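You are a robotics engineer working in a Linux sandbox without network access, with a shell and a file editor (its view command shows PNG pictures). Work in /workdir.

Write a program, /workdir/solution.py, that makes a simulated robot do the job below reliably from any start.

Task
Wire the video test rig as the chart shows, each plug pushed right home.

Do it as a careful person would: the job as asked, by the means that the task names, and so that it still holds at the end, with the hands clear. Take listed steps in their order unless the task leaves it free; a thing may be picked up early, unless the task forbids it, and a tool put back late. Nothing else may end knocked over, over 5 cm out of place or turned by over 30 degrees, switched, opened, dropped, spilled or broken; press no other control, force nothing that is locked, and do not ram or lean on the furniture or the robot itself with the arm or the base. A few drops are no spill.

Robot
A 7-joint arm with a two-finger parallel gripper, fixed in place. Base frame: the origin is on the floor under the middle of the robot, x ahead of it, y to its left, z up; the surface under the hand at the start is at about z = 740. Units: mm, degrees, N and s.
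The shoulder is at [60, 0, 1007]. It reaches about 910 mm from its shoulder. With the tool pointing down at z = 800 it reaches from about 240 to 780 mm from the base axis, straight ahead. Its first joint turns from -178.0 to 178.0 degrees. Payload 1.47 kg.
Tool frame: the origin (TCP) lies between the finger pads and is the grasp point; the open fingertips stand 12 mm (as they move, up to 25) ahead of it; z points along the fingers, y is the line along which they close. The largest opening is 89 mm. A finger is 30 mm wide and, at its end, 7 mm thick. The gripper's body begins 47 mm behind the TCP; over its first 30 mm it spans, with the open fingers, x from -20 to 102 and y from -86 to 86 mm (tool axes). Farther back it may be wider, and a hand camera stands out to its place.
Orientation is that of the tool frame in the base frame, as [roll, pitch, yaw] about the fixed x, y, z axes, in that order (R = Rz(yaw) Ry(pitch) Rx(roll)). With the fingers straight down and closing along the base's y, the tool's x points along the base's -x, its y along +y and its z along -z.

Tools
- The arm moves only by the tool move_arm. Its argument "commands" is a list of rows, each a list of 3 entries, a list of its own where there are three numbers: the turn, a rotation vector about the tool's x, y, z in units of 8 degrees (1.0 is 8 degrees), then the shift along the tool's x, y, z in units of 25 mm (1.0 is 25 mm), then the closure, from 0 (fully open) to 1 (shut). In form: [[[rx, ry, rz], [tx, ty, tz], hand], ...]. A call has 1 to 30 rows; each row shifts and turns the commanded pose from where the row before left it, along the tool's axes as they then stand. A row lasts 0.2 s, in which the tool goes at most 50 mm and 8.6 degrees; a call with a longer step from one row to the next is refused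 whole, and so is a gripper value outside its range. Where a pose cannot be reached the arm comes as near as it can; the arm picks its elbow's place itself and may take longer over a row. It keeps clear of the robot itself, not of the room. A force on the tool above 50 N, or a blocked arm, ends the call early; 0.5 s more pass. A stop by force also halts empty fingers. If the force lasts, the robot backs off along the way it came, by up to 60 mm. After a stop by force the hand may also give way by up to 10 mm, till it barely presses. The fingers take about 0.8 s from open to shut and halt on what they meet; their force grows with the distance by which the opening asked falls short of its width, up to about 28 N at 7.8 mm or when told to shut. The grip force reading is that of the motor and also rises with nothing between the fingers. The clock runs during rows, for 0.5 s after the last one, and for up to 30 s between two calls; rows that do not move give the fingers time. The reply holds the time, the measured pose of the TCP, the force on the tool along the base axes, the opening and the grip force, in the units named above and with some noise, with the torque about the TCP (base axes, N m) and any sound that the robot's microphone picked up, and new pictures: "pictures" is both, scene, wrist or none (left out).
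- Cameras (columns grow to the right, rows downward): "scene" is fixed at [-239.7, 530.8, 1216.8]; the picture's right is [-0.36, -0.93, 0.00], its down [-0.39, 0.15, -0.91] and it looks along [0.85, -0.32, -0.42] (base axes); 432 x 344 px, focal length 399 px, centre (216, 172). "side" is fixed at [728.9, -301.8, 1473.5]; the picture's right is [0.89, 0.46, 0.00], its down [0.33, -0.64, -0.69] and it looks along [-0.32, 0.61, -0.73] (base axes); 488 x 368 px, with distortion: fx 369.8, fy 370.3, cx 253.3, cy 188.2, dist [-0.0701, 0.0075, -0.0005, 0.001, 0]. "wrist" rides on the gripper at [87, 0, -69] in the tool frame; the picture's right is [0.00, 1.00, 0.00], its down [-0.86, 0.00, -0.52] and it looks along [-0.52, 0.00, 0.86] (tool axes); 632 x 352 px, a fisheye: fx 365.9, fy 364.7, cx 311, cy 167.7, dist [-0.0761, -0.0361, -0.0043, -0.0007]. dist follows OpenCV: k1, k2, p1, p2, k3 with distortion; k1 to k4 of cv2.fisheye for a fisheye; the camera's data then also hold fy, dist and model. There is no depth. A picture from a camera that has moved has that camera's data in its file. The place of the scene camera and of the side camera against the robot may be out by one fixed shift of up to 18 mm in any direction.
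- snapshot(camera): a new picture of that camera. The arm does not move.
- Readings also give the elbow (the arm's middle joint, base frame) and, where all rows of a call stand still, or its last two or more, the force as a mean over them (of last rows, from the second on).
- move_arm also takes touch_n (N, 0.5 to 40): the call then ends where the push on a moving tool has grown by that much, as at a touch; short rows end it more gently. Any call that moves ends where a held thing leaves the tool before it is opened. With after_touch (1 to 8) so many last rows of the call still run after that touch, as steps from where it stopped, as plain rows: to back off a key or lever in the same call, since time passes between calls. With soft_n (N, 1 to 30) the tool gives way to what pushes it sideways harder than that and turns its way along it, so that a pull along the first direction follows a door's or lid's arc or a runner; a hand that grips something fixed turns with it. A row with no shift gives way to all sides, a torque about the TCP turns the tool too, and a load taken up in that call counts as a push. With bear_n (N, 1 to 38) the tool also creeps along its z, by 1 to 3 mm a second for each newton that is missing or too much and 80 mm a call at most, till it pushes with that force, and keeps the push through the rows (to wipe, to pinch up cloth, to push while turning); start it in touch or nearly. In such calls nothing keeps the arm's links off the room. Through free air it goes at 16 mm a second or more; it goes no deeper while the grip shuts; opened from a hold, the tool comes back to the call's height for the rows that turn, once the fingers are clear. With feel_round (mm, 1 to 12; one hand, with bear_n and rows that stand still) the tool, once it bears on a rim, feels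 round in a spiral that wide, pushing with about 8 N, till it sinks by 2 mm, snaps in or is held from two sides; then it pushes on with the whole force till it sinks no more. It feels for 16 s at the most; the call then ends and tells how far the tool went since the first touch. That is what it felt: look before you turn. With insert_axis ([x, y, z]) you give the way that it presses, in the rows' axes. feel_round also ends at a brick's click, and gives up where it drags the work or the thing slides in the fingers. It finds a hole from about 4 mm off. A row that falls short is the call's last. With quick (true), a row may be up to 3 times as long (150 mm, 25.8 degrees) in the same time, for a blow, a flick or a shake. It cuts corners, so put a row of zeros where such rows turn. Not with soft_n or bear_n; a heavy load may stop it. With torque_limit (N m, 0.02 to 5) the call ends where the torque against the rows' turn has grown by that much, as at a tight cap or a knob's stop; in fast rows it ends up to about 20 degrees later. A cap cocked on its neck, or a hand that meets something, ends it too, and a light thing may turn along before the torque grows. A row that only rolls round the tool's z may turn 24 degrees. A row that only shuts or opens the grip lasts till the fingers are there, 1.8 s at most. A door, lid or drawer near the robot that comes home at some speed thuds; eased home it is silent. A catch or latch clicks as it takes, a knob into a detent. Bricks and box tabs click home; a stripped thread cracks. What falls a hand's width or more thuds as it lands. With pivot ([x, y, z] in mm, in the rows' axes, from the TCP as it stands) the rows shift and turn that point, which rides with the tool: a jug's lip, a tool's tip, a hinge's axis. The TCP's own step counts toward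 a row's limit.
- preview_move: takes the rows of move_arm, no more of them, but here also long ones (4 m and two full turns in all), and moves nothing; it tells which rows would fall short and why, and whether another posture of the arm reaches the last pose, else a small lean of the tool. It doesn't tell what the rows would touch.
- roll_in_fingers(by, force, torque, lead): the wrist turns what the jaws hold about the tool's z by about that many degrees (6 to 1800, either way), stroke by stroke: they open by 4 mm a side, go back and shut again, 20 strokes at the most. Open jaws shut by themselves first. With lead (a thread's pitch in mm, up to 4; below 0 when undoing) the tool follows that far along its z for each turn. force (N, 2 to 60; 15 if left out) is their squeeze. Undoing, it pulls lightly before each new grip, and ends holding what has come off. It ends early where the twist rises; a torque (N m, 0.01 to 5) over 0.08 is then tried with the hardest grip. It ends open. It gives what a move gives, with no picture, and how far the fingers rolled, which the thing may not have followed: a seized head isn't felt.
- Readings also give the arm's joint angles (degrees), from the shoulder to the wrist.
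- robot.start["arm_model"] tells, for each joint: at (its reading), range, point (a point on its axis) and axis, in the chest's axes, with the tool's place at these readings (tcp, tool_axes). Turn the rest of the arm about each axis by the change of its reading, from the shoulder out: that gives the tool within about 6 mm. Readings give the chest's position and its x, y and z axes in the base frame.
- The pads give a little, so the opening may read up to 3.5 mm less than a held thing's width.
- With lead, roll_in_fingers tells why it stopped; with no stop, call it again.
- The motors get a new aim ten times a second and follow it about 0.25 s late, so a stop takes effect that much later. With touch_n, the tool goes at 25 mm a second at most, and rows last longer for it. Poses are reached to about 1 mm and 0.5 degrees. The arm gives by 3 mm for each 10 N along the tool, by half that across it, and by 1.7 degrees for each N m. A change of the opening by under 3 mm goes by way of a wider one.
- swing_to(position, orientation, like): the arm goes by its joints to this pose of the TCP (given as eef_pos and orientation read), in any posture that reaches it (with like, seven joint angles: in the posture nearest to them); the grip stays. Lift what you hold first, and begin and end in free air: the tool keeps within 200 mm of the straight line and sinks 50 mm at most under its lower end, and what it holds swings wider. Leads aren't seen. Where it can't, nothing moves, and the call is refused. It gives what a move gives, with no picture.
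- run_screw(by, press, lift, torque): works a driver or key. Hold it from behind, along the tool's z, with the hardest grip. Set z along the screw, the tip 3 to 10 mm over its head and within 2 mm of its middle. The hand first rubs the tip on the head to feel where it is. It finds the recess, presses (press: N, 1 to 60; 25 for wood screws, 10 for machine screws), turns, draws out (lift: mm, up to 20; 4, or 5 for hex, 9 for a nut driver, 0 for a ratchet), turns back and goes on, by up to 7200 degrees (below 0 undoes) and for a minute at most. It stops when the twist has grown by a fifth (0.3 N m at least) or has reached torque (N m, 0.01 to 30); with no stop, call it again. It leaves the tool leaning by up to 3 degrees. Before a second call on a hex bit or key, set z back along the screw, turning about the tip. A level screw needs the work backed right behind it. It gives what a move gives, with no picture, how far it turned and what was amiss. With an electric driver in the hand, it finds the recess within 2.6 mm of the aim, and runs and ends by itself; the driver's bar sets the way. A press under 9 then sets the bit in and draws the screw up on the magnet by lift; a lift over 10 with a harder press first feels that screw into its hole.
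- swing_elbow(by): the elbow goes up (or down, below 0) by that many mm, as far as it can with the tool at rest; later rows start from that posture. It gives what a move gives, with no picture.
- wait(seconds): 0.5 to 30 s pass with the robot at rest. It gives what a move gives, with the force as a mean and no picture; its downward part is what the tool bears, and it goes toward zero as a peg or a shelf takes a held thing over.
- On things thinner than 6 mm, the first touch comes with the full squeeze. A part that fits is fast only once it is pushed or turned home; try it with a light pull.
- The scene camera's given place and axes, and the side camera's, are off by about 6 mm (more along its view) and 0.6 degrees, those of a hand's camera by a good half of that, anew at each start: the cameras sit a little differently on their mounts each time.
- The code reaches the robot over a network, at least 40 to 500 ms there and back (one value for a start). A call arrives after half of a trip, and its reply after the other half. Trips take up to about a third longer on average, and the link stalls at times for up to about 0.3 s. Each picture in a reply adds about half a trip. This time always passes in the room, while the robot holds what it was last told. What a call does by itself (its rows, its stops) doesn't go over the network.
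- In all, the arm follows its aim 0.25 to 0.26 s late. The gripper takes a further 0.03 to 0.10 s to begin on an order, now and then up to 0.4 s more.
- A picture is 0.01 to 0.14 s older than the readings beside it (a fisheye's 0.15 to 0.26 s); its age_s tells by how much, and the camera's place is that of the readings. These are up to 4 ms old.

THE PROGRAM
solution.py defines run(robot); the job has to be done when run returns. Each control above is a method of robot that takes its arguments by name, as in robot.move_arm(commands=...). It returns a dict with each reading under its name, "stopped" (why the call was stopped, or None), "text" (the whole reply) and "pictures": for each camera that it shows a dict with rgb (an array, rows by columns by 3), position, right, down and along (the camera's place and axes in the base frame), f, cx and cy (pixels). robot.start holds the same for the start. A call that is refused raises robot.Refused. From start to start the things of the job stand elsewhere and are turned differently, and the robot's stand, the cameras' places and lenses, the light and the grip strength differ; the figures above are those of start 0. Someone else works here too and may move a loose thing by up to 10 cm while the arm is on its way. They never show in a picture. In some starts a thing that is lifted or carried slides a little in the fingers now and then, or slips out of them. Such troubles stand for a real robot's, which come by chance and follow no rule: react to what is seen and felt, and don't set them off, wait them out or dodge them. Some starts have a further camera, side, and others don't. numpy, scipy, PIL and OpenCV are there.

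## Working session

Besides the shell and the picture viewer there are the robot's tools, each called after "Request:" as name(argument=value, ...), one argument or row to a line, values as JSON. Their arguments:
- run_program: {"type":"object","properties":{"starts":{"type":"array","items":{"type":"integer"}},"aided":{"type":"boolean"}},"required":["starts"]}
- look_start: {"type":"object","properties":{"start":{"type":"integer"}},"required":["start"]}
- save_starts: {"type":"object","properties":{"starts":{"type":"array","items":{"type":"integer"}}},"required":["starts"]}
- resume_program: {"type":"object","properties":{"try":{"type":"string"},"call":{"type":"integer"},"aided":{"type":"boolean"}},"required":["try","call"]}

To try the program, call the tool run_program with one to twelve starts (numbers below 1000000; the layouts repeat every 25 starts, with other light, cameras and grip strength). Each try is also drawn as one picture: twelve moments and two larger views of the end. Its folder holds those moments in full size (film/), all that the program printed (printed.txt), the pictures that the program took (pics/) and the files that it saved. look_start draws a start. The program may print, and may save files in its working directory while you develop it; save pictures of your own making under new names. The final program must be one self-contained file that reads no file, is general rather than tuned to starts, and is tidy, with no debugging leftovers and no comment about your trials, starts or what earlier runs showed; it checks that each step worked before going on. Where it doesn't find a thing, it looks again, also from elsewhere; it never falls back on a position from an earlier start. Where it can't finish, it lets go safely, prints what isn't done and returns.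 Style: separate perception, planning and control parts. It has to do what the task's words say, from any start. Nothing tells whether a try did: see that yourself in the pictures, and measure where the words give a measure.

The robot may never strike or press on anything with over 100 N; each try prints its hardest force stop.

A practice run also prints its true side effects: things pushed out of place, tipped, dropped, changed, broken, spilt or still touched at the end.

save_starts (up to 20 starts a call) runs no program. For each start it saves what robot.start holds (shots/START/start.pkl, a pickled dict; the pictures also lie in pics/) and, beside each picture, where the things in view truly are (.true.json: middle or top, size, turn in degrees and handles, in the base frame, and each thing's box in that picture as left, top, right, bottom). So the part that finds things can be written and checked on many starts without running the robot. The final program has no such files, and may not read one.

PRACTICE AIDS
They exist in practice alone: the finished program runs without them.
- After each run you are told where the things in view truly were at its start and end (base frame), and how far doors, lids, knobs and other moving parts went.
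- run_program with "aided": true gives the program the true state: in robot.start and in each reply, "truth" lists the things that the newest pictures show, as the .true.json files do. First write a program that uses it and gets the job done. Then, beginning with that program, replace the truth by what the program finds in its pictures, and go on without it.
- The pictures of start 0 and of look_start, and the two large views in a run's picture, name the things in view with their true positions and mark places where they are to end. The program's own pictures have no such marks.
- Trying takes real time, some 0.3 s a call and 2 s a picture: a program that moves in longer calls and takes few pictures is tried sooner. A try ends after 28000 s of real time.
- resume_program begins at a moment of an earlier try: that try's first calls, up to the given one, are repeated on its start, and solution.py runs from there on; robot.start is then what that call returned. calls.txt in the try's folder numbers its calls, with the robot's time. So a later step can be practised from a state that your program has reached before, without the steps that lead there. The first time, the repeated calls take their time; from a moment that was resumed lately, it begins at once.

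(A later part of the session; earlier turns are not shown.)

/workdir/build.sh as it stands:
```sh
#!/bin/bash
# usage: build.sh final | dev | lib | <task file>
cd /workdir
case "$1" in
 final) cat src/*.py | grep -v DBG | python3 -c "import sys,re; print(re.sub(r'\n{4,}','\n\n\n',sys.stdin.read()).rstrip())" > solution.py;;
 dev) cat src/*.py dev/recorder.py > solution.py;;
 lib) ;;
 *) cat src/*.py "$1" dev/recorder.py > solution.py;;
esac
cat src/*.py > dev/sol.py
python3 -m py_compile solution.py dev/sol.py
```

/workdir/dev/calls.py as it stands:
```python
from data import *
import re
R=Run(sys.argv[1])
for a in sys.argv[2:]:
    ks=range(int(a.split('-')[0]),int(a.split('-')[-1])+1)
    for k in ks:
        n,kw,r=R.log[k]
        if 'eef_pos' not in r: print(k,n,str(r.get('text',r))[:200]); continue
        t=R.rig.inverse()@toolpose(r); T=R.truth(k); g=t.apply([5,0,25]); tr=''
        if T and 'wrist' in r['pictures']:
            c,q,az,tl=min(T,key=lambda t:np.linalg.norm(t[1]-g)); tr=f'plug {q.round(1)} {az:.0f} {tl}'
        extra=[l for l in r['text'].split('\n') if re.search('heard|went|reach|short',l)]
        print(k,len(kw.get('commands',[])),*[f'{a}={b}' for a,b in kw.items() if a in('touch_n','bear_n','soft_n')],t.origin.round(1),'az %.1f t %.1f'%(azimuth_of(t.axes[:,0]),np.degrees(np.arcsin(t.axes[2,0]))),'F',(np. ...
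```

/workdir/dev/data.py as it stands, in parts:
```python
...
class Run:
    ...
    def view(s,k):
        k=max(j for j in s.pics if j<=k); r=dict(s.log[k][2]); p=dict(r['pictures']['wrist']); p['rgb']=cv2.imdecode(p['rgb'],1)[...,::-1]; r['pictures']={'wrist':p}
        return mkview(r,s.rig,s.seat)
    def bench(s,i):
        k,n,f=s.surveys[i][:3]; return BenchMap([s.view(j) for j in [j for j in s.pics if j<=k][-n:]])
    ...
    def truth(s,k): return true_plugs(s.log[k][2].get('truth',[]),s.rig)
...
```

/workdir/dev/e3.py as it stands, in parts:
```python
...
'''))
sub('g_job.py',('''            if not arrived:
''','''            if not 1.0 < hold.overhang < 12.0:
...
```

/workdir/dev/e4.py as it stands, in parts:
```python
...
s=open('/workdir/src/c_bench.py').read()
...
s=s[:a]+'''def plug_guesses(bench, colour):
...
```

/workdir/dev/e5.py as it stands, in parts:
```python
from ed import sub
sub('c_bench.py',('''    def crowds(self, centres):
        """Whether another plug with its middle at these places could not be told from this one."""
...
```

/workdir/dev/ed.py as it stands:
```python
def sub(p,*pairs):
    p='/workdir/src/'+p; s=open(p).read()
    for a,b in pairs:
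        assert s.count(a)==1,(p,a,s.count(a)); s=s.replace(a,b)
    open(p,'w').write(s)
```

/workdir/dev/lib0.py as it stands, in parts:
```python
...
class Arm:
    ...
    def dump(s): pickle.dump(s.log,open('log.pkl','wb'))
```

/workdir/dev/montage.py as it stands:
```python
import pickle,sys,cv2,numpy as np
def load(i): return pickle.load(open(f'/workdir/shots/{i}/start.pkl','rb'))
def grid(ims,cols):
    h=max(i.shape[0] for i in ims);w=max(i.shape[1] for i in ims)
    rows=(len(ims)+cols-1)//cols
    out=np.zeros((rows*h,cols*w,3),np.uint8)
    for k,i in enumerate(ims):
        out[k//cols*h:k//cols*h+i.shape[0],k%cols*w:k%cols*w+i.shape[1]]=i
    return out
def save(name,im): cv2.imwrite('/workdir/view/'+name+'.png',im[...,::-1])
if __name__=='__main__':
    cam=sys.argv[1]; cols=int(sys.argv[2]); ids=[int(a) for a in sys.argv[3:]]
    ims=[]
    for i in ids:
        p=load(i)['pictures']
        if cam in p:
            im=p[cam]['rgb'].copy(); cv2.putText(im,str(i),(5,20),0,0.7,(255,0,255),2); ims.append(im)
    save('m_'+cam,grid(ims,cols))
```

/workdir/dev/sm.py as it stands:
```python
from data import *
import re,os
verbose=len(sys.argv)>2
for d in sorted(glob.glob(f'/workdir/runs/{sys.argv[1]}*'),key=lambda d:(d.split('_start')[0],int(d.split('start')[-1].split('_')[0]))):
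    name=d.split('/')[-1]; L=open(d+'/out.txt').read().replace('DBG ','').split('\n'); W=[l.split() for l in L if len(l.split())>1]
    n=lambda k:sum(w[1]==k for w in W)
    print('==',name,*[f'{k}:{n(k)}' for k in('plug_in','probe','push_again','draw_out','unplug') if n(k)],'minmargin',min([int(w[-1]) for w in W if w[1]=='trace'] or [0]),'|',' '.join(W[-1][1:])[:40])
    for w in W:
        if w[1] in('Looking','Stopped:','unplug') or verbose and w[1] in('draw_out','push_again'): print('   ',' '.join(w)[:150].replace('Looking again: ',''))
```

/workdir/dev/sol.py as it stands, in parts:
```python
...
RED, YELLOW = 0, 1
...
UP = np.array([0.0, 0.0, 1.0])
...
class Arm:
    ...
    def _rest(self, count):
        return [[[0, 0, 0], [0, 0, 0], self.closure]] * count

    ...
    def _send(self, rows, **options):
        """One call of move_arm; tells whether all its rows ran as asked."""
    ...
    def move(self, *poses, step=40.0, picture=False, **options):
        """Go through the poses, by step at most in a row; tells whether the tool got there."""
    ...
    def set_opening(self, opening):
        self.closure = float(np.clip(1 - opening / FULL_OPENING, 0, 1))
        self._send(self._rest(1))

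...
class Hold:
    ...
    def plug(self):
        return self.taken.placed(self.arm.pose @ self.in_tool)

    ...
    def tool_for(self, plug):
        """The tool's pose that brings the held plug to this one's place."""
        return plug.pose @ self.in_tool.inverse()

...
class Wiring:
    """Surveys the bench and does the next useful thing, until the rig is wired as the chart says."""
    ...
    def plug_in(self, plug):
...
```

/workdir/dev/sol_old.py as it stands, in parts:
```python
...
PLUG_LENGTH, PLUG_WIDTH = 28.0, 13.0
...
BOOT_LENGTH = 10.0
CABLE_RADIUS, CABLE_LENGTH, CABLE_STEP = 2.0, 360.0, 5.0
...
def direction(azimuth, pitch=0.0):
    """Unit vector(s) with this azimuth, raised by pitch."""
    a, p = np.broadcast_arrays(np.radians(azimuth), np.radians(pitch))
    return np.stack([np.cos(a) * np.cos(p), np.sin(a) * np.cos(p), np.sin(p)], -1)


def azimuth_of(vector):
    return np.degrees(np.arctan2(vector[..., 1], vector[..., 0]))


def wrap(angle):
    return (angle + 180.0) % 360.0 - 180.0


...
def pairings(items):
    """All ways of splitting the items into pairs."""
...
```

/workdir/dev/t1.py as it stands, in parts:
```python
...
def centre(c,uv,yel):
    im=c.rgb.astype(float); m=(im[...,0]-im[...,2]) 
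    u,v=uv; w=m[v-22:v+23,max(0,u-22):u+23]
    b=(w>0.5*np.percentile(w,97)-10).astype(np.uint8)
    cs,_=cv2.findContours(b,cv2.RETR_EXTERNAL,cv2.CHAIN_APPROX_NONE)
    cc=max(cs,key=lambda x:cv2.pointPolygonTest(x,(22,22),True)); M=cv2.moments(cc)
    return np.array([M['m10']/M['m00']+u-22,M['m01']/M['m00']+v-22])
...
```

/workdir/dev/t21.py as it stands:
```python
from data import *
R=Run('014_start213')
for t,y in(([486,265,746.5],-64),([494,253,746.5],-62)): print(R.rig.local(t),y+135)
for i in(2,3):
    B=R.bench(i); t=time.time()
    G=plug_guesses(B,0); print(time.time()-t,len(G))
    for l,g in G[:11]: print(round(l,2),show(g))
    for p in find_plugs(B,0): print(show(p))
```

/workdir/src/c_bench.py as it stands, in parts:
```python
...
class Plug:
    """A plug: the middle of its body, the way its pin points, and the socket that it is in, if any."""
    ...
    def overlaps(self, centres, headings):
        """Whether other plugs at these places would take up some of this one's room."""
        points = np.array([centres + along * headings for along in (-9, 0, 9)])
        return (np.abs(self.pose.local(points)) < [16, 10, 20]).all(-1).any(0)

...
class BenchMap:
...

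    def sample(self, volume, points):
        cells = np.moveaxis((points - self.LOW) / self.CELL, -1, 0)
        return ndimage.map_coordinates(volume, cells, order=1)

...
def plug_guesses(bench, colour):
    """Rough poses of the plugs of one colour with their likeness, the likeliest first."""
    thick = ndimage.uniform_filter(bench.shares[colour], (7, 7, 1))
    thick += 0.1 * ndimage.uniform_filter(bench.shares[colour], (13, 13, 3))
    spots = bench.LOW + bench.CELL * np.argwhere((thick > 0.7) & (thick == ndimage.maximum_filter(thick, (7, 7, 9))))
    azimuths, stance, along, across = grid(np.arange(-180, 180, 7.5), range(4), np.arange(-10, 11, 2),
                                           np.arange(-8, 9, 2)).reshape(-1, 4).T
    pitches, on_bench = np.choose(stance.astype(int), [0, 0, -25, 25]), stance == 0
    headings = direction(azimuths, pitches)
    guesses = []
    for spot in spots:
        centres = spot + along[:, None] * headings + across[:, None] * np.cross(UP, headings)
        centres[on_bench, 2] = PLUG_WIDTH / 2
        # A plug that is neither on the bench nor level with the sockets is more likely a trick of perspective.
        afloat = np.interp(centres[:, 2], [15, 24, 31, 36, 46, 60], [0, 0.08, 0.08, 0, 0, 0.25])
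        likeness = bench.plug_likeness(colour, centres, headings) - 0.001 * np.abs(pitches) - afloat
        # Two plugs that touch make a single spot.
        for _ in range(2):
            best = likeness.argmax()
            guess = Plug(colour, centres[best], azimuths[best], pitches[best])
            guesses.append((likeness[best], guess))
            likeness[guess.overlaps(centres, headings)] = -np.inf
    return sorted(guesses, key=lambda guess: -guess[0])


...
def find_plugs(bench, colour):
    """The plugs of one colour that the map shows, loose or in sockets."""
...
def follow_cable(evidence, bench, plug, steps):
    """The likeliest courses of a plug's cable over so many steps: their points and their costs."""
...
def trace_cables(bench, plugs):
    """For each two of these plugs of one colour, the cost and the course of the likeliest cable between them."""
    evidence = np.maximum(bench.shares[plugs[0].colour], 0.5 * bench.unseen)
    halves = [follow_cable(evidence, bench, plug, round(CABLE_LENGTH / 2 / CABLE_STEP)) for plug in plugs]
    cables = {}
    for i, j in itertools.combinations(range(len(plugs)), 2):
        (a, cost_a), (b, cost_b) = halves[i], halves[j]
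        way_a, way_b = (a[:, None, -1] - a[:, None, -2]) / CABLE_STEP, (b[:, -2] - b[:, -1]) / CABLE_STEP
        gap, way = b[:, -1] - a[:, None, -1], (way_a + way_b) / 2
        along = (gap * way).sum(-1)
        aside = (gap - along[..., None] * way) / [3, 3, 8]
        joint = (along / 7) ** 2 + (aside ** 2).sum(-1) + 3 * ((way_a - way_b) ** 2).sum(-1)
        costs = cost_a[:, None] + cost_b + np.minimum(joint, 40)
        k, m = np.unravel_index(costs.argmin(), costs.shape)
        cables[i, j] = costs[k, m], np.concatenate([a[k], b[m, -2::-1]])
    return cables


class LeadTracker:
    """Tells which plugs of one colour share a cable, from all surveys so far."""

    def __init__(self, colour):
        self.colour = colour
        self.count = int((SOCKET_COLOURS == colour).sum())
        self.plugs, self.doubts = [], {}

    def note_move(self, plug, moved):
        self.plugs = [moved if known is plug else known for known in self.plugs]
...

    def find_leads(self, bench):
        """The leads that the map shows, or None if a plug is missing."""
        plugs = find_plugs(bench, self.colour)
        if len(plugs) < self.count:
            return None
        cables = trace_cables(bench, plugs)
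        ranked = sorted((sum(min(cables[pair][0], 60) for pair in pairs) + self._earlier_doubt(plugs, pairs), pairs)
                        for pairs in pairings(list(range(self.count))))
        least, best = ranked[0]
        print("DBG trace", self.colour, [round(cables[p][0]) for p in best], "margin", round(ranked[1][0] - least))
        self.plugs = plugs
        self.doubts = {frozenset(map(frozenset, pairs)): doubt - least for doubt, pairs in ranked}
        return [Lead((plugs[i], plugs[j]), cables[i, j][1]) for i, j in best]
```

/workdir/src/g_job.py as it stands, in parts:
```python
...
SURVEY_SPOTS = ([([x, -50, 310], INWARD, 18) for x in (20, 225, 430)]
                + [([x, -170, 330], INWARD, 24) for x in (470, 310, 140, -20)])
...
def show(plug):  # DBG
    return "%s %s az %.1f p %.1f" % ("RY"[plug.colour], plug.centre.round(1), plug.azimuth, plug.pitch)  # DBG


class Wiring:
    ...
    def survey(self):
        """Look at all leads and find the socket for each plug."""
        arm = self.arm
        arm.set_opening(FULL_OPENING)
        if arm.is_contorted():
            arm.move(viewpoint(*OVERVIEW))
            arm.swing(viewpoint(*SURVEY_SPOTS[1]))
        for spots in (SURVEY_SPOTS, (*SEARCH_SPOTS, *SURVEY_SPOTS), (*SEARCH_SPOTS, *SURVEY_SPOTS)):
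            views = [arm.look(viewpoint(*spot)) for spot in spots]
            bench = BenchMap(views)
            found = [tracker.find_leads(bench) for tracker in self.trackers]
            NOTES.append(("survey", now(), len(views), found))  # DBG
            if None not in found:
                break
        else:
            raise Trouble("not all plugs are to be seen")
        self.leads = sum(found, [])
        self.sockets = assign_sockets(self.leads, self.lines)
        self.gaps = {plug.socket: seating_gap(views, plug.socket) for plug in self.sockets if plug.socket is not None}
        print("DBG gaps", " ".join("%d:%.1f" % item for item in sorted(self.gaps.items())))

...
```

```bash
cd /workdir/dev && cat > e6.py <<'EOF'
from ed import sub
sub('c_bench.py',('''    pitches, on_bench = np.choose(stance.astype(int), [0, 0, -25, 25]), stance == 0
''','''    pitches, lowered = np.array([[0, 0], [0, 9], [-25, 0], [25, 0]], float)[stance.astype(int)].T
'''),
('''        centres[on_bench, 2] = PLUG_WIDTH / 2
''','''        centres[:, 2] = np.maximum(centres[:, 2] - lowered, PLUG_WIDTH / 2)
'''),
('''    def sample(self, volume, points):
''','''    def cable_evidence(self, colour):
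        return np.maximum(self.shares[colour], 0.5 * self.unseen)

    def sample(self, volume, points):
'''),
('''    evidence = np.maximum(bench.shares[plugs[0].colour], 0.5 * bench.unseen)
''','''    evidence = bench.cable_evidence(plugs[0].colour)
'''),
('''class LeadTracker:
''','''def buried_plug(bench, plugs):
    """The one plug of this colour that does not show: it lies at the end of the cable that leads to no other."""
    cables = trace_cables(bench, plugs)
    pairs = min(pairings(list(range(-1, len(plugs)))), key=lambda pairs: sum(cables[pair][0] for pair in pairs[1:]))
    mate = plugs[pairs[0][1]]
    paths, costs = follow_cable(bench.cable_evidence(mate.colour), bench, mate, round(CABLE_LENGTH / CABLE_STEP))
    cable = paths[costs.argmin()]
    azimuth = azimuth_of(cable[-2] - cable[-5])
    tail = np.array([*cable[-1, :2], PLUG_WIDTH / 2])
    return Plug(mate.colour, tail + (BOOT_LENGTH + PLUG_LENGTH / 2) * direction(azimuth), azimuth)


class LeadTracker:
'''),
('''    def find_leads(self, bench):
        """The leads that the map shows, or None if a plug is missing."""
        plugs = find_plugs(bench, self.colour)
''','''    def find_leads(self, bench, allow_buried):
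        """The leads that the map shows, or None if plugs are missing."""
        plugs = find_plugs(bench, self.colour)
        if allow_buried and len(plugs) == self.count - 1:
            plugs.append(buried_plug(bench, plugs))
            print("DBG buried", show(plugs[-1]))
'''))
sub('g_job.py',('tracker.find_leads(bench)','tracker.find_leads(bench, allow_buried=spots is not SURVEY_SPOTS)'))
EOF
python3 e6.py; cd ..; ./build.sh lib; cd dev; python3 t21.py | grep -v "^0\.[0-3]"; cat > t22.py <<'EOF'
from data import *
import sol_old
from multiprocessing import Pool
def job(d):
    R=Run(d.split('/')[-1]); out=[]; rng=np.random.default_rng(1)
    for i,(k,n,f) in enumerate([s[:3] for s in R.surveys]):
        if i%2 != int(d[-1])%2: continue
        B=R.bench(i); T={}
        for j in [j for j in R.pics if j<=k][-n:]:
            for t in R.truth(j): T[tuple((t[1]/4).round())]=t
        for c in (0,1):
            G=plug_guesses(B,c); acc=[]
            for l,g in G:
                if not any(o.overlaps(g.centre,g.heading) for _,o in acc): acc.append((l,g))
            N=(6,4)[c]; P=find_plugs(B,c); O=[p for l in f[c] for p in l.plugs]
            def err(P):
                e=[]
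                for p in P:
                    t=min([t for t in T.values() if t[0]==c],key=lambda t:np.linalg.norm(t[1]-p.centre)); e.append([np.linalg.norm(t[1]-p.centre),abs(wrap(t[2]-p.azimuth))])
                return np.array(e)
            loose=[p for p in P if p.socket is None]; be=np.nan,np.nan
            if loose and len(P)==N:
                q=loose[rng.integers(len(loose))]; b=buried_plug(B,[p for p in P if p is not q]); be=np.linalg.norm(b.centre-q.centre),abs(wrap(b.azimuth-q.azimuth))
            out.append((d[-8:],i,c,len(P)-N,acc[N-1][0] if len(acc)>=N else 0,acc[N][0] if len(acc)>N else 0,err(P)[:,0].max(),err(O)[:,0].max(),*be))
    return out
if __name__=='__main__':
    O=sum(Pool(2).map(job,sorted(glob.glob('/workdir/runs/01[23]_*'))),[]); pickle.dump(O,open('t22.pkl','wb'))
    A=np.array([o[3:] for o in O]); print(len(A)); print(np.nanpercentile(A,[0,5,50,90,95,100],axis=0))
    for o in O:
        if o[3] or o[4]<.6 or o[5]>.44 or o[6]>3: print(o[:3],np.array(o[3:]))
EOF
time python3 t22.py
```

```text
[ 181.53 -102.      6.45] 71
[ 195.67 -104.83    6.45] 73
0.6248557567596436 22
0.92 R [121.8 -82.6   6.5] az 52.5 p 0.0
0.92 R [ 411.  -127.5    6.5] az 105.0 p 0.0
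0.89 R [ 458.  -115.9    6.5] az 105.0 p 0.0
0.89 R [ 38.5 -14.5  42.5] az 90.0 p 0.0
0.77 R [ 195.7 -105.     6.5] az 67.5 p 0.0
0.62 R [ 183.1 -103.     6.5] az 60.0 p 0.0
R [122.1 -82.1   6.5] az 56.8 p 0.0
R [ 411.2 -127.2    6.5] az 104.5 p 0.0
R [ 457.8 -115.6    6.5] az 103.9 p 0.0
R [ 39.4 -13.6  40.3] az 89.4 p -1.0
R [ 194.9 -104.4    6.5] az 73.1 p 0.0
R [ 182.7 -102.1    6.5] az 67.7 p 0.0
0.6117069721221924 20
0.91 R [ 411.  -127.5    6.5] az 105.0 p 0.0
0.91 R [123.  -81.    6.5] az 60.0 p 0.0
0.89 R [ 458.  -115.9    6.5] az 105.0 p 0.0
0.88 R [ 40.5 -14.5  42.5] az 90.0 p 0.0
0.74 R [ 195.7 -104.3    6.5] az 67.5 p 0.0
0.61 R [ 183.1 -103.4    6.5] az 67.5 p 0.0
R [ 411.3 -127.3    6.5] az 104.3 p 0.0
R [122.3 -82.1   6.5] az 56.7 p 0.0
R [ 457.9 -115.6    6.5] az 103.9 p 0.0
R [ 39.6 -13.3  40.3] az 89.2 p -2.2
R [ 195.3 -104.4    6.5] az 72.8 p 0.0
R [ 183.  -102.2    6.5] az 69.6 p 0.0
198
[[  0.     0.67   0.     0.69   0.73   0.04   0.02]
 [  0.     0.7    0.     0.9    0.98   0.66   0.25]
 [  0.     0.86   0.33   1.35   1.5    2.66   3.51]
 [  0.     0.89   0.41   2.01   2.63   5.48   7.16]
 [  0.     0.9    0.42   2.51   3.31   6.2    9.3 ]
 [  0.     0.91   0.54   6.95   6.98 210.34 176.59]]
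('_start11', 7, 0) [0.   0.68 0.41 4.93 5.17 7.06 6.08]
('start114', 4, 0) [  0.     0.75   0.39   6.95   6.98 114.74  81.73]
('start114', 6, 0) [0.   0.76 0.37 6.06 6.02 5.49 0.88]
('start117', 3, 0) [0.   0.89 0.54 3.53 3.5  3.33 0.58]
('start117', 5, 0) [0.   0.89 0.33 3.27 3.28 0.2  1.35]
('start119', 5, 0) [0.   0.68 0.4  4.06 4.01 3.15 3.87]
('start121', 5, 0) [0.   0.68 0.39 5.28 5.26 2.99 4.55]
('start121', 7, 0) [ 0.    0.7   0.39  5.35  5.33  9.39 10.97]
real	4m53.678s
user	9m14.957s
sys	0m6.022s
```

```bash
cd /workdir && ./build.sh dev
```

```text
(no output)
```

Request:
run_program(
  starts=[213,238,263],
  aided=true,
)

```text
start 213: the program ran to its end; ended at 1104 s after 439 calls; force stops 0; side effects: none; picture: runs/015_start213/film.png
truly, at the start (base frame, mm): yellow video lead middle [295.0, 303.0, 744.0]; yellow video plug middle [321.0, 413.0, 746.0], turned -26.0 degrees; yellow video plug middle [367.0, 387.0, 747.0], turned -28.0 degrees; red power lead middle [349.0, 327.0, 743.0]; red power plug middle [449.0, 368.0, 746.0], turned -79.0 degrees; red power plug middle [458.0, 321.0, 746.0], turned -80.0 degrees; red power lead middle [430.0, 173.0, 744.0]; red power plug middle [489.0, 262.0, 746.0], turned -44.0 degrees; red power plug middle [525.0, 230.0, 746.0], turned -49.0 degrees; yellow video lead middle [485.0, 168.0, 743.0]; yellow video plug middle [588.0, 227.0, 746.0], turned -72.0 degrees; yellow video plug middle [589.0, 172.0, 746.0], turned -69.0 degrees; red power lead middle [597.0, -19.0, 743.0]; red power plug middle [631.0, 85.0, 746.0], turned -31.0 degrees; red power plug middle [672.0, 60.0, 746.0], turned -31.0 degrees
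truly, at the end (base frame, mm): yellow video lead middle [385.0, 343.0, 761.0]; yellow video plug middle [421.0, 457.0, 780.0], turned -45.0 degrees; yellow video plug middle [499.0, 379.0, 780.0], turned -45.0 degrees; red power lead middle [459.0, 283.0, 764.0]; red power plug middle [448.0, 427.0, 780.0], turned -45.0 degrees; red power plug middle [603.0, 272.0, 780.0], turned -45.0 degrees; red power lead middle [505.0, 226.0, 760.0]; red power plug middle [526.0, 349.0, 780.0], turned -45.0 degrees; red power plug middle [632.0, 243.0, 780.0], turned -45.0 degrees; yellow video lead middle [566.0, 177.0, 763.0]; yellow video plug middle [556.0, 323.0, 780.0], turned -45.0 degrees; yellow video plug middle [711.0, 167.0, 780.0], turned -45.0 degrees; red power lead middle [626.0, 102.0, 761.0]; red power plug middle [660.0, 215.0, 780.0], turned -45.0 degrees; red power plug middle [738.0, 137.0, 780.0], turned -45.0 degrees
The rig is wired as the chart shows, with every plug home.

start 238: the program ran to its end; ended at 1303 s after 529 calls; force stops 0; side effects: none; picture: runs/015_start238/film.png
truly, at the start (base frame, mm): yellow video lead middle [295.0, 303.0, 744.0]; yellow video plug middle [321.0, 413.0, 746.0], turned -26.0 degrees; yellow video plug middle [367.0, 387.0, 747.0], turned -28.0 degrees; red power lead middle [349.0, 327.0, 743.0]; red power plug middle [449.0, 368.0, 746.0], turned -79.0 degrees; red power plug middle [458.0, 321.0, 746.0], turned -80.0 degrees; red power lead middle [430.0, 173.0, 744.0]; red power plug middle [489.0, 262.0, 746.0], turned -44.0 degrees; red power plug middle [525.0, 230.0, 746.0], turned -49.0 degrees; yellow video lead middle [485.0, 168.0, 743.0]; yellow video plug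 middle [588.0, 227.0, 746.0], turned -72.0 degrees; yellow video plug middle [589.0, 172.0, 746.0], turned -69.0 degrees; red power lead middle [597.0, -19.0, 743.0]; red power plug middle [631.0, 85.0, 746.0], turned -31.0 degrees; red power plug middle [672.0, 60.0, 746.0], turned -31.0 degrees
truly, at the end (base frame, mm): yellow video lead middle [385.0, 343.0, 761.0]; yellow video plug middle [421.0, 457.0, 780.0], turned -45.0 degrees; yellow video plug middle [499.0, 379.0, 780.0], turned -45.0 degrees; red power lead middle [460.0, 283.0, 763.0]; red power plug middle [448.0, 427.0, 780.0], turned -45.0 degrees; red power plug middle [604.0, 272.0, 780.0], turned -45.0 degrees; red power lead middle [505.0, 227.0, 760.0]; red power plug middle [526.0, 349.0, 780.0], turned -45.0 degrees; red power plug middle [632.0, 243.0, 780.0], turned -44.0 degrees; yellow video lead middle [567.0, 177.0, 759.0]; yellow video plug middle [556.0, 322.0, 780.0], turned -45.0 degrees; yellow video plug middle [711.0, 167.0, 780.0], turned -45.0 degrees; red power lead middle [625.0, 103.0, 760.0]; red power plug middle [660.0, 215.0, 780.0], turned -45.0 degrees; red power plug middle [738.0, 137.0, 780.0], turned -45.0 degrees
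The rig is wired as the chart shows, with every plug home.

start 263: the program ran to its end; ended at 960 s after 431 calls; force stops 0; side effects: none; picture: runs/015_start263/film.png
truly, at the start (base frame, mm): yellow video lead middle [295.0, 303.0, 744.0]; yellow video plug middle [322.0, 413.0, 746.0], turned -26.0 degrees; yellow video plug middle [367.0, 387.0, 747.0], turned -28.0 degrees; red power lead middle [349.0, 327.0, 743.0]; red power plug middle [449.0, 368.0, 746.0], turned -79.0 degrees; red power plug middle [458.0, 321.0, 746.0], turned -80.0 degrees; red power lead middle [430.0, 173.0, 744.0]; red power plug middle [489.0, 262.0, 746.0], turned -44.0 degrees; red power plug middle [525.0, 230.0, 746.0], turned -49.0 degrees; yellow video lead middle [485.0, 168.0, 743.0]; yellow video plug middle [588.0, 227.0, 746.0], turned -72.0 degrees; yellow video plug middle [589.0, 171.0, 746.0], turned -69.0 degrees; red power lead middle [597.0, -19.0, 743.0]; red power plug middle [631.0, 84.0, 746.0], turned -31.0 degrees; red power plug middle [672.0, 60.0, 746.0], turned -31.0 degrees
truly, at the end (base frame, mm): yellow video lead middle [385.0, 343.0, 761.0]; yellow video plug middle [421.0, 457.0, 780.0], turned -45.0 degrees; yellow video plug middle [499.0, 379.0, 780.0], turned -45.0 degrees; red power lead middle [455.0, 287.0, 763.0]; red power plug middle [448.0, 427.0, 780.0], turned -45.0 degrees; red power plug middle [603.0, 272.0, 780.0], turned -46.0 degrees; red power lead middle [505.0, 226.0, 759.0]; red power plug middle [526.0, 349.0, 780.0], turned -45.0 degrees; red power plug middle [632.0, 243.0, 780.0], turned -45.0 degrees; yellow video lead middle [565.0, 178.0, 762.0]; yellow video plug middle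 [556.0, 322.0, 780.0], turned -45.0 degrees; yellow video plug middle [711.0, 167.0, 780.0], turned -46.0 degrees; red power lead middle [626.0, 102.0, 761.0]; red power plug middle [660.0, 215.0, 780.0], turned -45.0 degrees; red power plug middle [738.0, 137.0, 780.0], turned -45.0 degrees
The rig is wired as the chart shows, with every plug home.
```

```bash
cd /workdir/dev && python3 sm.py 015 v; python3 t13.py 015 | head -30; cat story.py; grep -v "trace\|gaps" ../runs/015_start238/out.txt | sed 's/DBG //' | cut -c1-130 | awk '{$1=$1};1' | sed -n 18,130p
```

```text
== 015_start213 plug_in:10 probe:10 draw_out:3 minmargin 38 | The rig is wired as the chart shows, wit
    [301] draw_out R [ 193.1 -108.7 8.5] az 77.8 p 8.1
    [321] draw_out R [ 187.9 -105. 8.6] az 61.2 p 8.4
    [379] draw_out R [ 230.5 -107.8 8.5] az 65.2 p -8.4
== 015_start238 plug_in:11 probe:11 draw_out:3 minmargin 39 | The rig is wired as the chart shows, wit
    [288] the fingers stopped 13 mm short of their place.
    [395] draw_out R [ 193.4 -107.5 8.3] az 76.7 p 7.2
    [416] draw_out R [ 185.3 -105.6 7.9] az 62.2 p 5.8
    [473] draw_out R [ 227.3 -136.2 6.5] az 58.5 p 0.0
== 015_start263 plug_in:10 probe:10 draw_out:3 minmargin 32 | The rig is wired as the chart shows, wit
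    [300] draw_out R [ 193.4 -109. 7.8] az 77.2 p 5.4
    [319] draw_out R [ 186.9 -104.1 9.1] az 63.8 p 10.8
    [373] draw_out R [ 229.2 -111. 8.5] az 61.4 p -8.0
015_start213 [] 1
015_start238 [] 1
015_start263 [] 1
from data import *
R=Run(sys.argv[1]); idx=[int(a) for a in sys.argv[2:]] or range(len(R.surveys))
save('z',mgrid([sketch(R.leads(i),label=f'{i} [{R.surveys[i][0]}]') for i in idx],3))
[81] probe 0 2 [-0.29 -5.55 0.3 ] [-0.68 -6.86 -1.65] 0.3
[83] push True [190.03 -0.13 40.25] [ -0.99 -16.97 2.7 ] False 0
[85] pushed 4 0.1 [190.01 -0.22 40.35] [ 1.28 -2.98 -1.89]
[100] plug_in Y [321.2 -90.7 6.5] az 49.6 p 0.0 -> 8
[103] close Y [321.5 -90.7 6.4] az 50.2 p 1.1 0.95
[103] grasp [0. 0. 0.] 24 [0. 0. 0.] 34.1 [0. 0. 0.]
[107] down [ 0.12 -0.16 -0.55] False [-0.42 -1.13 -0.3 ]
[109] hold 12.7 [-0.2 0.4] [ 0.08 -0.02 -0.04]
[111] carried [ 0.1 -0.1] 13.5 [ 0.11 0.11 -0.28]
[115] probe 0 0 [ 0.01 -5.89 -0.35] [-2.99 -6.77 1.6 ] 0.1
[117] push True [410.16 -0.52 39.91] [ -6.15 -16.33 2.9 ] False 0
[119] pushed 8 -0.2 [410.17 -0.59 39.91] [-2.01 -3.46 0.48]
[143] buried R [ 183.5 -103.5 6.5] az 66.9 p 0.0
[145] plug_in R [ 411. -127.3 6.5] az 104.2 p 0.0 -> 7
[148] close R [ 411.2 -127.5 6.2] az 104.1 p 0.1 0.96
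[148] grasp [0. 0. 0.] 24 [0. 0. 0.] 6.5 [0. 0. 0.]
[152] down [ 0.44 -0.04 -0.45] False [-1.27 -0.14 -0.4 ]
[154] hold 12.9 [0.2 0.4] [0.02 0.18 0.19]
[156] carried [-0. -0.1] 12.9 [-0.11 -0.22 -0.45]
[159] probe 0 0 [-0.08 -5.68 -0.25] [-1.92 -6.57 3.74] -0.0
[161] push True [340.07 -0.17 39.8 ] [ -3.75 -16.05 5.7 ] False 0
[163] pushed 7 -0.8 [340.08 -0.24 39.8 ] [-1.29 -3. 2. ]
[185] buried R [ 183.9 -103.9 6.5] az 66.1 p 0.0
[187] plug_in R [ 457. -105.5 6.5] az 47.0 p 0.0 -> 9
[190] close R [ 457. -105.8 7.2] az 47.2 p 0.8 0.95
[190] grasp [0. 0. 0.] 24 [0. 0. 0.] 27.2 [0. 0. 0.]
[197] down [-0.12 0.22 -0.05] False [0.5 0.78 0.1 ]
[199] hold 13.2 [-0.1 0.4] [0.05 0.01 0.16]
[201] carried [ 0.1 -0.1] 13.2 [-0.06 0.12 -0.19]
[204] probe 0 0 [-0.33 -6.1 -0.15] [-3.2 -6.18 3.66] 0.2
[206] push True [449.77 -0.44 39.9 ] [ -3.04 -12.94 3.6 ] False 0
[208] pushed 9 -0.5 [449.7 -0.44 39.8 ] [-0.11 -3.61 2.39]
[232] buried R [ 182.6 -103.7 6.5] az 68.3 p 0.0
[234] plug_in R [122.2 -82.2 6.5] az 57.5 p 0.0 -> 5
[237] close R [122.4 -82.1 7.4] az 57.7 p 1.3 0.95
[237] grasp [0. 0. 0.] 24 [0. 0. 0.] 32.2 [0. 0. 0.]
[244] down [ 0.12 -0.51 0.55] False [-0.14 0.14 0.4 ]
[246] hold 13.3 [-1.2 -0.5] [-0.02 0.3 0.53]
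[248] carried [ 0.3 -0. ] 13.3 [-0.24 0.03 -0.06]
[251] probe 0 0 [-0.03 -5.73 -0.3 ] [-3.27 -6.14 2.43] 0.3
[253] push True [260.46 -0.22 39.52] [ -5.52 -16.26 6. ] False 0
[255] pushed 5 -0.2 [260.35 -0.15 39.52] [-3.74 -3.09 1.5 ]
[279] buried R [ 212.9 -134.5 6.5] az 21.7 p 0.0
[281] plug_in R [ 187. -105.1 6.5] az 85.7 p 0.0 -> 3
[284] close R [ 187.1 -104.7 6.2] az 84.2 p -5.0 0.92
[284] grasp [0. 0. 0.] 24 [ 8. 16. 0.] 3.1 [-15.92 1.61 0. ]
[288] down [ 0.18 7.46 10.75] True [1.13 0.14 0.8 ]
[288] Looking again: the fingers stopped 13 mm short of their place.
[312] plug_in Y [ -8.9 -107.5 6.5] az 120.3 p 0.0 -> 2
[315] close Y [ -8.5 -107.9 6.1] az 119.8 p -0.0 0.96
[315] grasp [0. 0. 0.] 24 [0. 0. 0.] 3.1 [0. 0. 0.]
[319] down [0.23 0.1 0.25] False [ 0.57 0.57 -0.3 ]
[321] hold 13.0 [0.2 0.3] [0.04 0.11 0.05]
[323] carried [-0.2 0.1] 13.0 [ 0.25 -0.16 -0.39]
[327] probe 0 0 [-0.11 -6.09 0.05] [ 0.23 -6.03 0.98] -0.2
[329] push True [110.08 -0.19 40.11] [ 2.05 -18.46 3.6 ] False 0
[331] pushed 2 -0.1 [110.09 -0.26 40.11] [ 1.36 -3.11 -2.71]
[353] buried R [ 180.8 -103. 6.5] az 71.0 p 0.0
[354] plug_in Y [ -35.7 -111.1 6.5] az 136.0 p 0.0 -> 0
[357] close Y [ -35.4 -111.6 5.9] az 135.4 p 0.1 0.95
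[357] grasp [0. 0. 0.] 24 [0. 0. 0.] 33.9 [0. 0. 0.]
[362] down [ 0.85 -0.12 0.05] False [ 0.49 -0.5 -0.2 ]
[364] hold 13.2 [-0.2 -0.1] [0.28 0.28 0.09]
[366] carried [-0.2 -0. ] 12.8 [ 0.14 -0.03 -0.18]
[369] probe 0 0 [ 0.09 -5.69 -0.05] [-0.31 -6.87 2.67] -0.2
[371] push True [-0.07 -0.08 39.4 ] [ -0.43 -16.55 5.7 ] False 0
[373] pushed 0 -0.2 [-0.07 -0.13 39.35] [-0.55 -4.85 2.66]
[395] draw_out R [ 193.4 -107.5 8.3] az 76.7 p 7.2
[396] tug [-67.65 -4.75 29.72] 90 15 [0. 0. 0.] 3.5 [ 153.36 -100. 6.5 ]
[403] down [0.76 0.48 0.05] False [ 0.64 0.07 -0.2 ]
[404] pinch 2.8 [ 0.62 0.2 -0.15] [ 0.2 -0.14 -0.35]
[416] draw_out R [ 185.3 -105.6 7.9] az 62.2 p 5.8
[417] tug [-67.8 -8.63 26.93] -90 13 [0. 0. 0.] 5.2 [ 215.34 -170. 6.5 ]
[424] down [ 0.42 0.18 -0.15] False [1.2 0.49 0. ]
[425] pinch 3.2 [ 0.56 0.18 -0.15] [-0.02 -0.12 -0.07]
[441] plug_in R [ 168.7 -107.1 6.5] az 82.2 p 0.0 -> 3
[444] close R [ 169. -107.3 6.7] az 81.8 p -0.0 0.96
[444] grasp [0. 0. 0.] 24 [0. 0. 0.] 6.0 [0. 0. 0.]
[451] down [0.37 0.31 0.55] False [ 0.07 -0.21 1.1 ]
[453] hold 13.3 [-0.4 -0. ] [ 0.13 -0.08 0.05]
[455] carried [ 0.1 -0.1] 12.9 [ 0. 0.03 -0.35]
[459] probe 0 0 [ 0.18 -5.74 -1. ] [-0.45 -6.44 2.6 ] 0.1
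[461] push True [150.09 -0.34 38.77] [ -0.92 -14.78 5.6 ] False 0
[463] pushed 3 -0.4 [150.11 -0.37 38.81] [-0.11 -2.12 3.69]
[473] draw_out R [ 227.3 -136.2 6.5] az 58.5 p 0.0
[474] tug [-45.45 2.7 21.87] 60 20 [0. 0. 0.] 3.8 [ 227.31 -170. 6.5 ]
[481] down [ 0.07 0.12 -0.15] False [-0.28 0.57 -0.4 ]
[482] pinch 3.8 [0.14 0.19 0.05] [ 0.01 -0.07 0.07]
[497] plug_in R [ 253.7 -170.2 6.5] az 41.4 p 0.0 -> 6
[500] close R [ 253.7 -170.5 6.2] az 41.4 p 0.3 0.96
[500] grasp [0. 0. 0.] 24 [0. 0. 0.] 8.7 [0. 0. 0.]
[504] down [-0.19 0.4 -0.05] False [0.35 0.35 0. ]
[506] hold 13.3 [-0.1 0.4] [-0.02 0.08 0.31]
[508] carried [ 0.4 -0. ] 13.3 [ 0.08 0.18 -0.2 ]
[513] probe 0 0 [ 0.47 -6.17 0.8 ] [-1.99 -6.1 2.39] 0.3
[515] push True [300.66 -0.7 40.47] [ -7. -17.61 4.2 ] False 0
[517] pushed 6 -0.1 [300.68 -0.75 40.52] [-3.42 -1.89 -0.11]
[529] The rig is wired as the chart shows, with every plug home.
```

```bash
cd /workdir/dev && python3 calls.py 015_start213 301-314 321-335 380-392 | cut -c1-170; python3 - <<'EOF'
from data import *
R=Run('015_start213'); print([s[0] for s in R.surveys])
ims=[]
for s in R.surveys[8:14]:
    k=s[0]-5; im=R.view(k).rgb.astype(np.uint8)[0:330,110:510].copy(); cv2.putText(im,str(k),(4,16),0,.5,(255,0,255),2); ims.append(im)
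save('z',mgrid(ims,3))
EOF
grep "tug\|pinch" ../runs/015_start213/out.txt
```

```text
301 11 [ -20.3 -219.5  233.6] az 89.9 t 23.9 F [-0.1  0.2 -0.2] o 88.7 plug [ -0.2 -14.1  39.9] 90 90  
302 preview_move every row is in reach
303 6 [ 182.6 -177.   182.9] az 90.2 t 25.2 F [-1.1  1.1  0. ] o 88.7   
304 1 [ 183.6 -176.2  182.8] az 90.2 t 25.2 F [-0.1  0.   0.1] o 15.0   
305 7 [ 181.9 -179.6   81. ] az 90.2 t 25.3 F [ 0.7  0.4 -0.3] o 15.0   
306 9 touch_n=5 [ 182.4 -179.1   45.1] az 90.2 t 25.2 F [-0.1 -0.1 -0.5] o 15.0   
307 1 touch_n=5 [ 183.3 -179.7   43.1] az 90.1 t 25.2 F [-0.7  0.1  0.1] o 15.0   
308 6 touch_n=4 [ 182.7 -179.2   29.2] az 89.7 t 25.1 F [ 0.8 -0.8 -0.8] o 15.0  stopped in row 6: the force on the tool changed by as much a 
309 1 [ 183.2 -179.8   29.1] az 89.7 t 25.1 F [-0.   0.1  0.2] o 2.6   
310 preview_move every row is in reach
311 16 touch_n=5 [ 159.4 -170.    32.6] az 102.2 t 24.6 F [-0.6  0.5  0.4] o 2.6   
312 1 [ 160.3 -169.6   32.5] az 102.2 t 24.6 F [ 0.   0.2 -0.1] o 14.8   
313 8 [ 164.  -182.5  171.1] az 102.3 t 24.4 F [1.1 0.1 1.3] o 14.8   
314 1 [ 164.2 -182.7  171. ] az 102.3 t 24.3 F [-0.2 -0.2 -0.1] o 88.7   
321 11 [ -19.5 -220.4  230. ] az 90.1 t 23.9 F [-0.3  0.   0. ] o 88.7 plug [ -0.2 -14.1  39.9] 90 90  
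322 preview_move every row is in reach
323 5 [ 159.4 -179.2  178.9] az 104.9 t 24.8 F [ 0.3 -0.3 -0.7] o 88.7   
324 1 [ 159.3 -179.2  178.8] az 104.9 t 24.8 F [ 0.1  0.1 -0.1] o 34.5   
325 6 [ 160.9 -178.1   81.9] az 105.1 t 25.3 F [ 0.3  0.8 -0.4] o 34.5   
326 9 touch_n=5 [ 160.6 -178.4   44.6] az 105.1 t 25.2 F [-0.1  0.6 -0.6] o 34.5   
327 1 touch_n=5 [ 161.4 -178.9   43.5] az 104.9 t 25.0 F [-0.1 -0.8 -0.3] o 34.5   
328 6 touch_n=4 [ 161.8 -180.    29.7] az 104.9 t 25.0 F [0.6 0.4 0.1] o 34.5   
329 1 [ 161.7 -180.1   29.8] az 104.9 t 25.0 F [0.2 0.1 0. ] o 2.6   
330 preview_move every row is in reach
331 26 touch_n=5 [ 231.5 -248.7   32.8] az 133.7 t 24.7 F [ 0.2 -0.4 -0.6] o 2.6   
332 1 [ 231.4 -248.7   32.9] az 133.9 t 24.7 F [0.4 0.1 0.1] o 14.8   
333 8 [ 240.8 -257.7  171.4] az 133.9 t 24.7 F [-0.  -0.4 -0.7] o 14.8   
334 1 [ 241.  -257.5  171.6] az 133.9 t 24.7 F [0.  0.1 0.1] o 89.0   
335 13 [  18.1 -110.4  217.4] az 90.0 t 18.1 F [-0.5  0.1 -0.2] o 89.0 plug [ -0.2 -14.1  39.9] 90 90  
380 preview_move every row is in reach
381 6 [ 196.3 -175.6  179.6] az 60.2 t 24.6 F [0.4 1.1 0. ] o 88.8   
382 1 [ 196.2 -175.7  179.4] az 60.2 t 24.7 F [-0.1 -0.1  0. ] o 19.1   
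383 7 [ 193.5 -177.2   79.9] az 60.2 t 24.8 F [ 0.1  0.6 -0.1] o 19.1   
384 9 touch_n=5 [ 192.9 -178.    42.3] az 60.2 t 24.7 F [-0.4  0.2 -0.1] o 19.1   
385 1 touch_n=5 [ 193.7 -177.3   45. ] az 60.1 t 25.4 F [0.2 0.2 0.8] o 19.1   
386 1 touch_n=5 [ 193.7 -177.    43.2] az 59.7 t 24.7 F [ 0.3  0.4 -0.5] o 19.1   
387 6 touch_n=4 [ 194.  -177.3   29. ] az 59.7 t 24.7 F [-0.4 -0.3  0.3] o 19.1  stopped in row 6: the force on the tool changed by as much a 
388 1 [ 193.9 -177.2   29. ] az 59.7 t 24.7 F [-0.4  0.   0.1] o 2.4   
389 preview_move every row is in reach
390 19 touch_n=5 [ 265.6 -187.7   32. ] az 84.8 t 25.4 F [-0.8  0.8  0. ] o 2.4   
391 1 [ 265.5 -187.6   31.9] az 84.8 t 25.4 F [-0.1  0.4 -0. ] o 14.2   
392 8 [ 262.7 -199.8  170.5] az 84.8 t 25.4 F [0.6 0.2 0.2] o 14.2   
[23, 58, 94, 131, 166, 198, 233, 269, 301, 321, 341, 378, 402, 439]
[302] DBG tug [-67.22  -5.26  30.6 ] 90 15 [0. 0. 0.] 4.2 [ 153.07 -100.      6.5 ]
[309] DBG pinch 2.6 [-0.05 -0.73 -0.2 ] [-0.02  0.12  0.22]
[322] DBG tug [-74.29 -12.55  31.95] 105 34 [0. 0. 0.] 3.0 [ 217.88 -170.      6.5 ]
[329] DBG pinch 2.6 [ 0.49 -0.58  0.5 ] [0.21 0.09 0.03]
[380] DBG tug [-80.75   4.45   9.08] 60 19 [0. 0. 0.] 0.7 [ 270.53 -110.      6.5 ]
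[388] DBG pinch 2.4 [ 0.38  0.03 -0.3 ] [-0.36  0.02  0.09]
```

View /workdir/view/z.png

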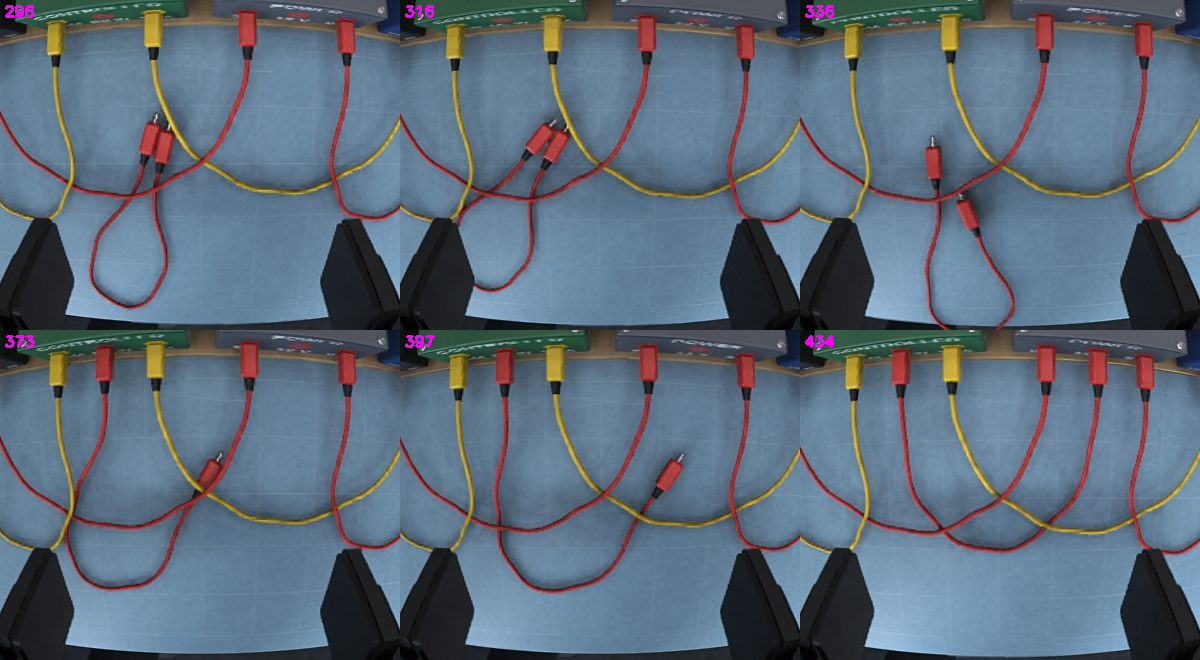

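```bash
cd /workdir && cat > dev/inject.py <<'EOF'


_carry, _counts = carry, Counter()
def carry(hold, target, first_shift=(0, 0, 0)):
    _counts["carry"] += target.socket is not None
    if target.socket is not None and _counts["carry"] in (5, 11):
        arm = hold.arm
        if _counts["carry"] == 5:
            _carry(hold, replace(target, centre=(target.centre + hold.plug.centre) / 2 * [1, 1, 0] + 62 * UP), first_shift)
        else:
            _carry(hold, target, first_shift)
        print("DBG INJECT drop")
        arm.set_opening(25); arm._send(arm._rest(4)); arm.set_opening(0)
        return arm.move(hold.tool_for(target), picture=True)
    return _carry(hold, target, first_shift)
_step = Wiring.take_step
def take_step(self):
    _step(self)
    _counts["step"] += 1
    if _counts["step"] == 2:
        self.lines = self.true_lines
Wiring.take_step = take_step
_fetch = Wiring.fetch_next
def fetch_next(self):
    if _counts["step"] < 2:
        lead = min((l for l in self.leads if l.plugs[0].colour == YELLOW), key=lambda l: l.cable[:, 0].mean())
        return self.plug_in(min((p for p in lead.plugs if p.socket is None), key=lambda p: p.centre[0]))
    _fetch(self)
Wiring.fetch_next = fetch_next
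_finish = Wiring.finish
def finish(self):
    self.true_lines, self.lines = self.lines, [(0, 4), (1, 5), (2, 8), (3, 6), (7, 9)]
    _finish(self)
Wiring.finish = finish
_close = Wiring.look_closely
def look_closely(self, plug):
    _close(self, plug)
    _counts["close"] += 1
    if _counts["close"] == 3:
        print("DBG INJECT moved"); plug.centre = plug.centre + [14, -10, 0]
    if _counts["close"] == 8:
        print("DBG INJECT along"); plug.centre = plug.centre + 15 * plug.heading
Wiring.look_closely = look_closely
EOF
./build.sh dev/inject.py
```

```text
(no output)
```

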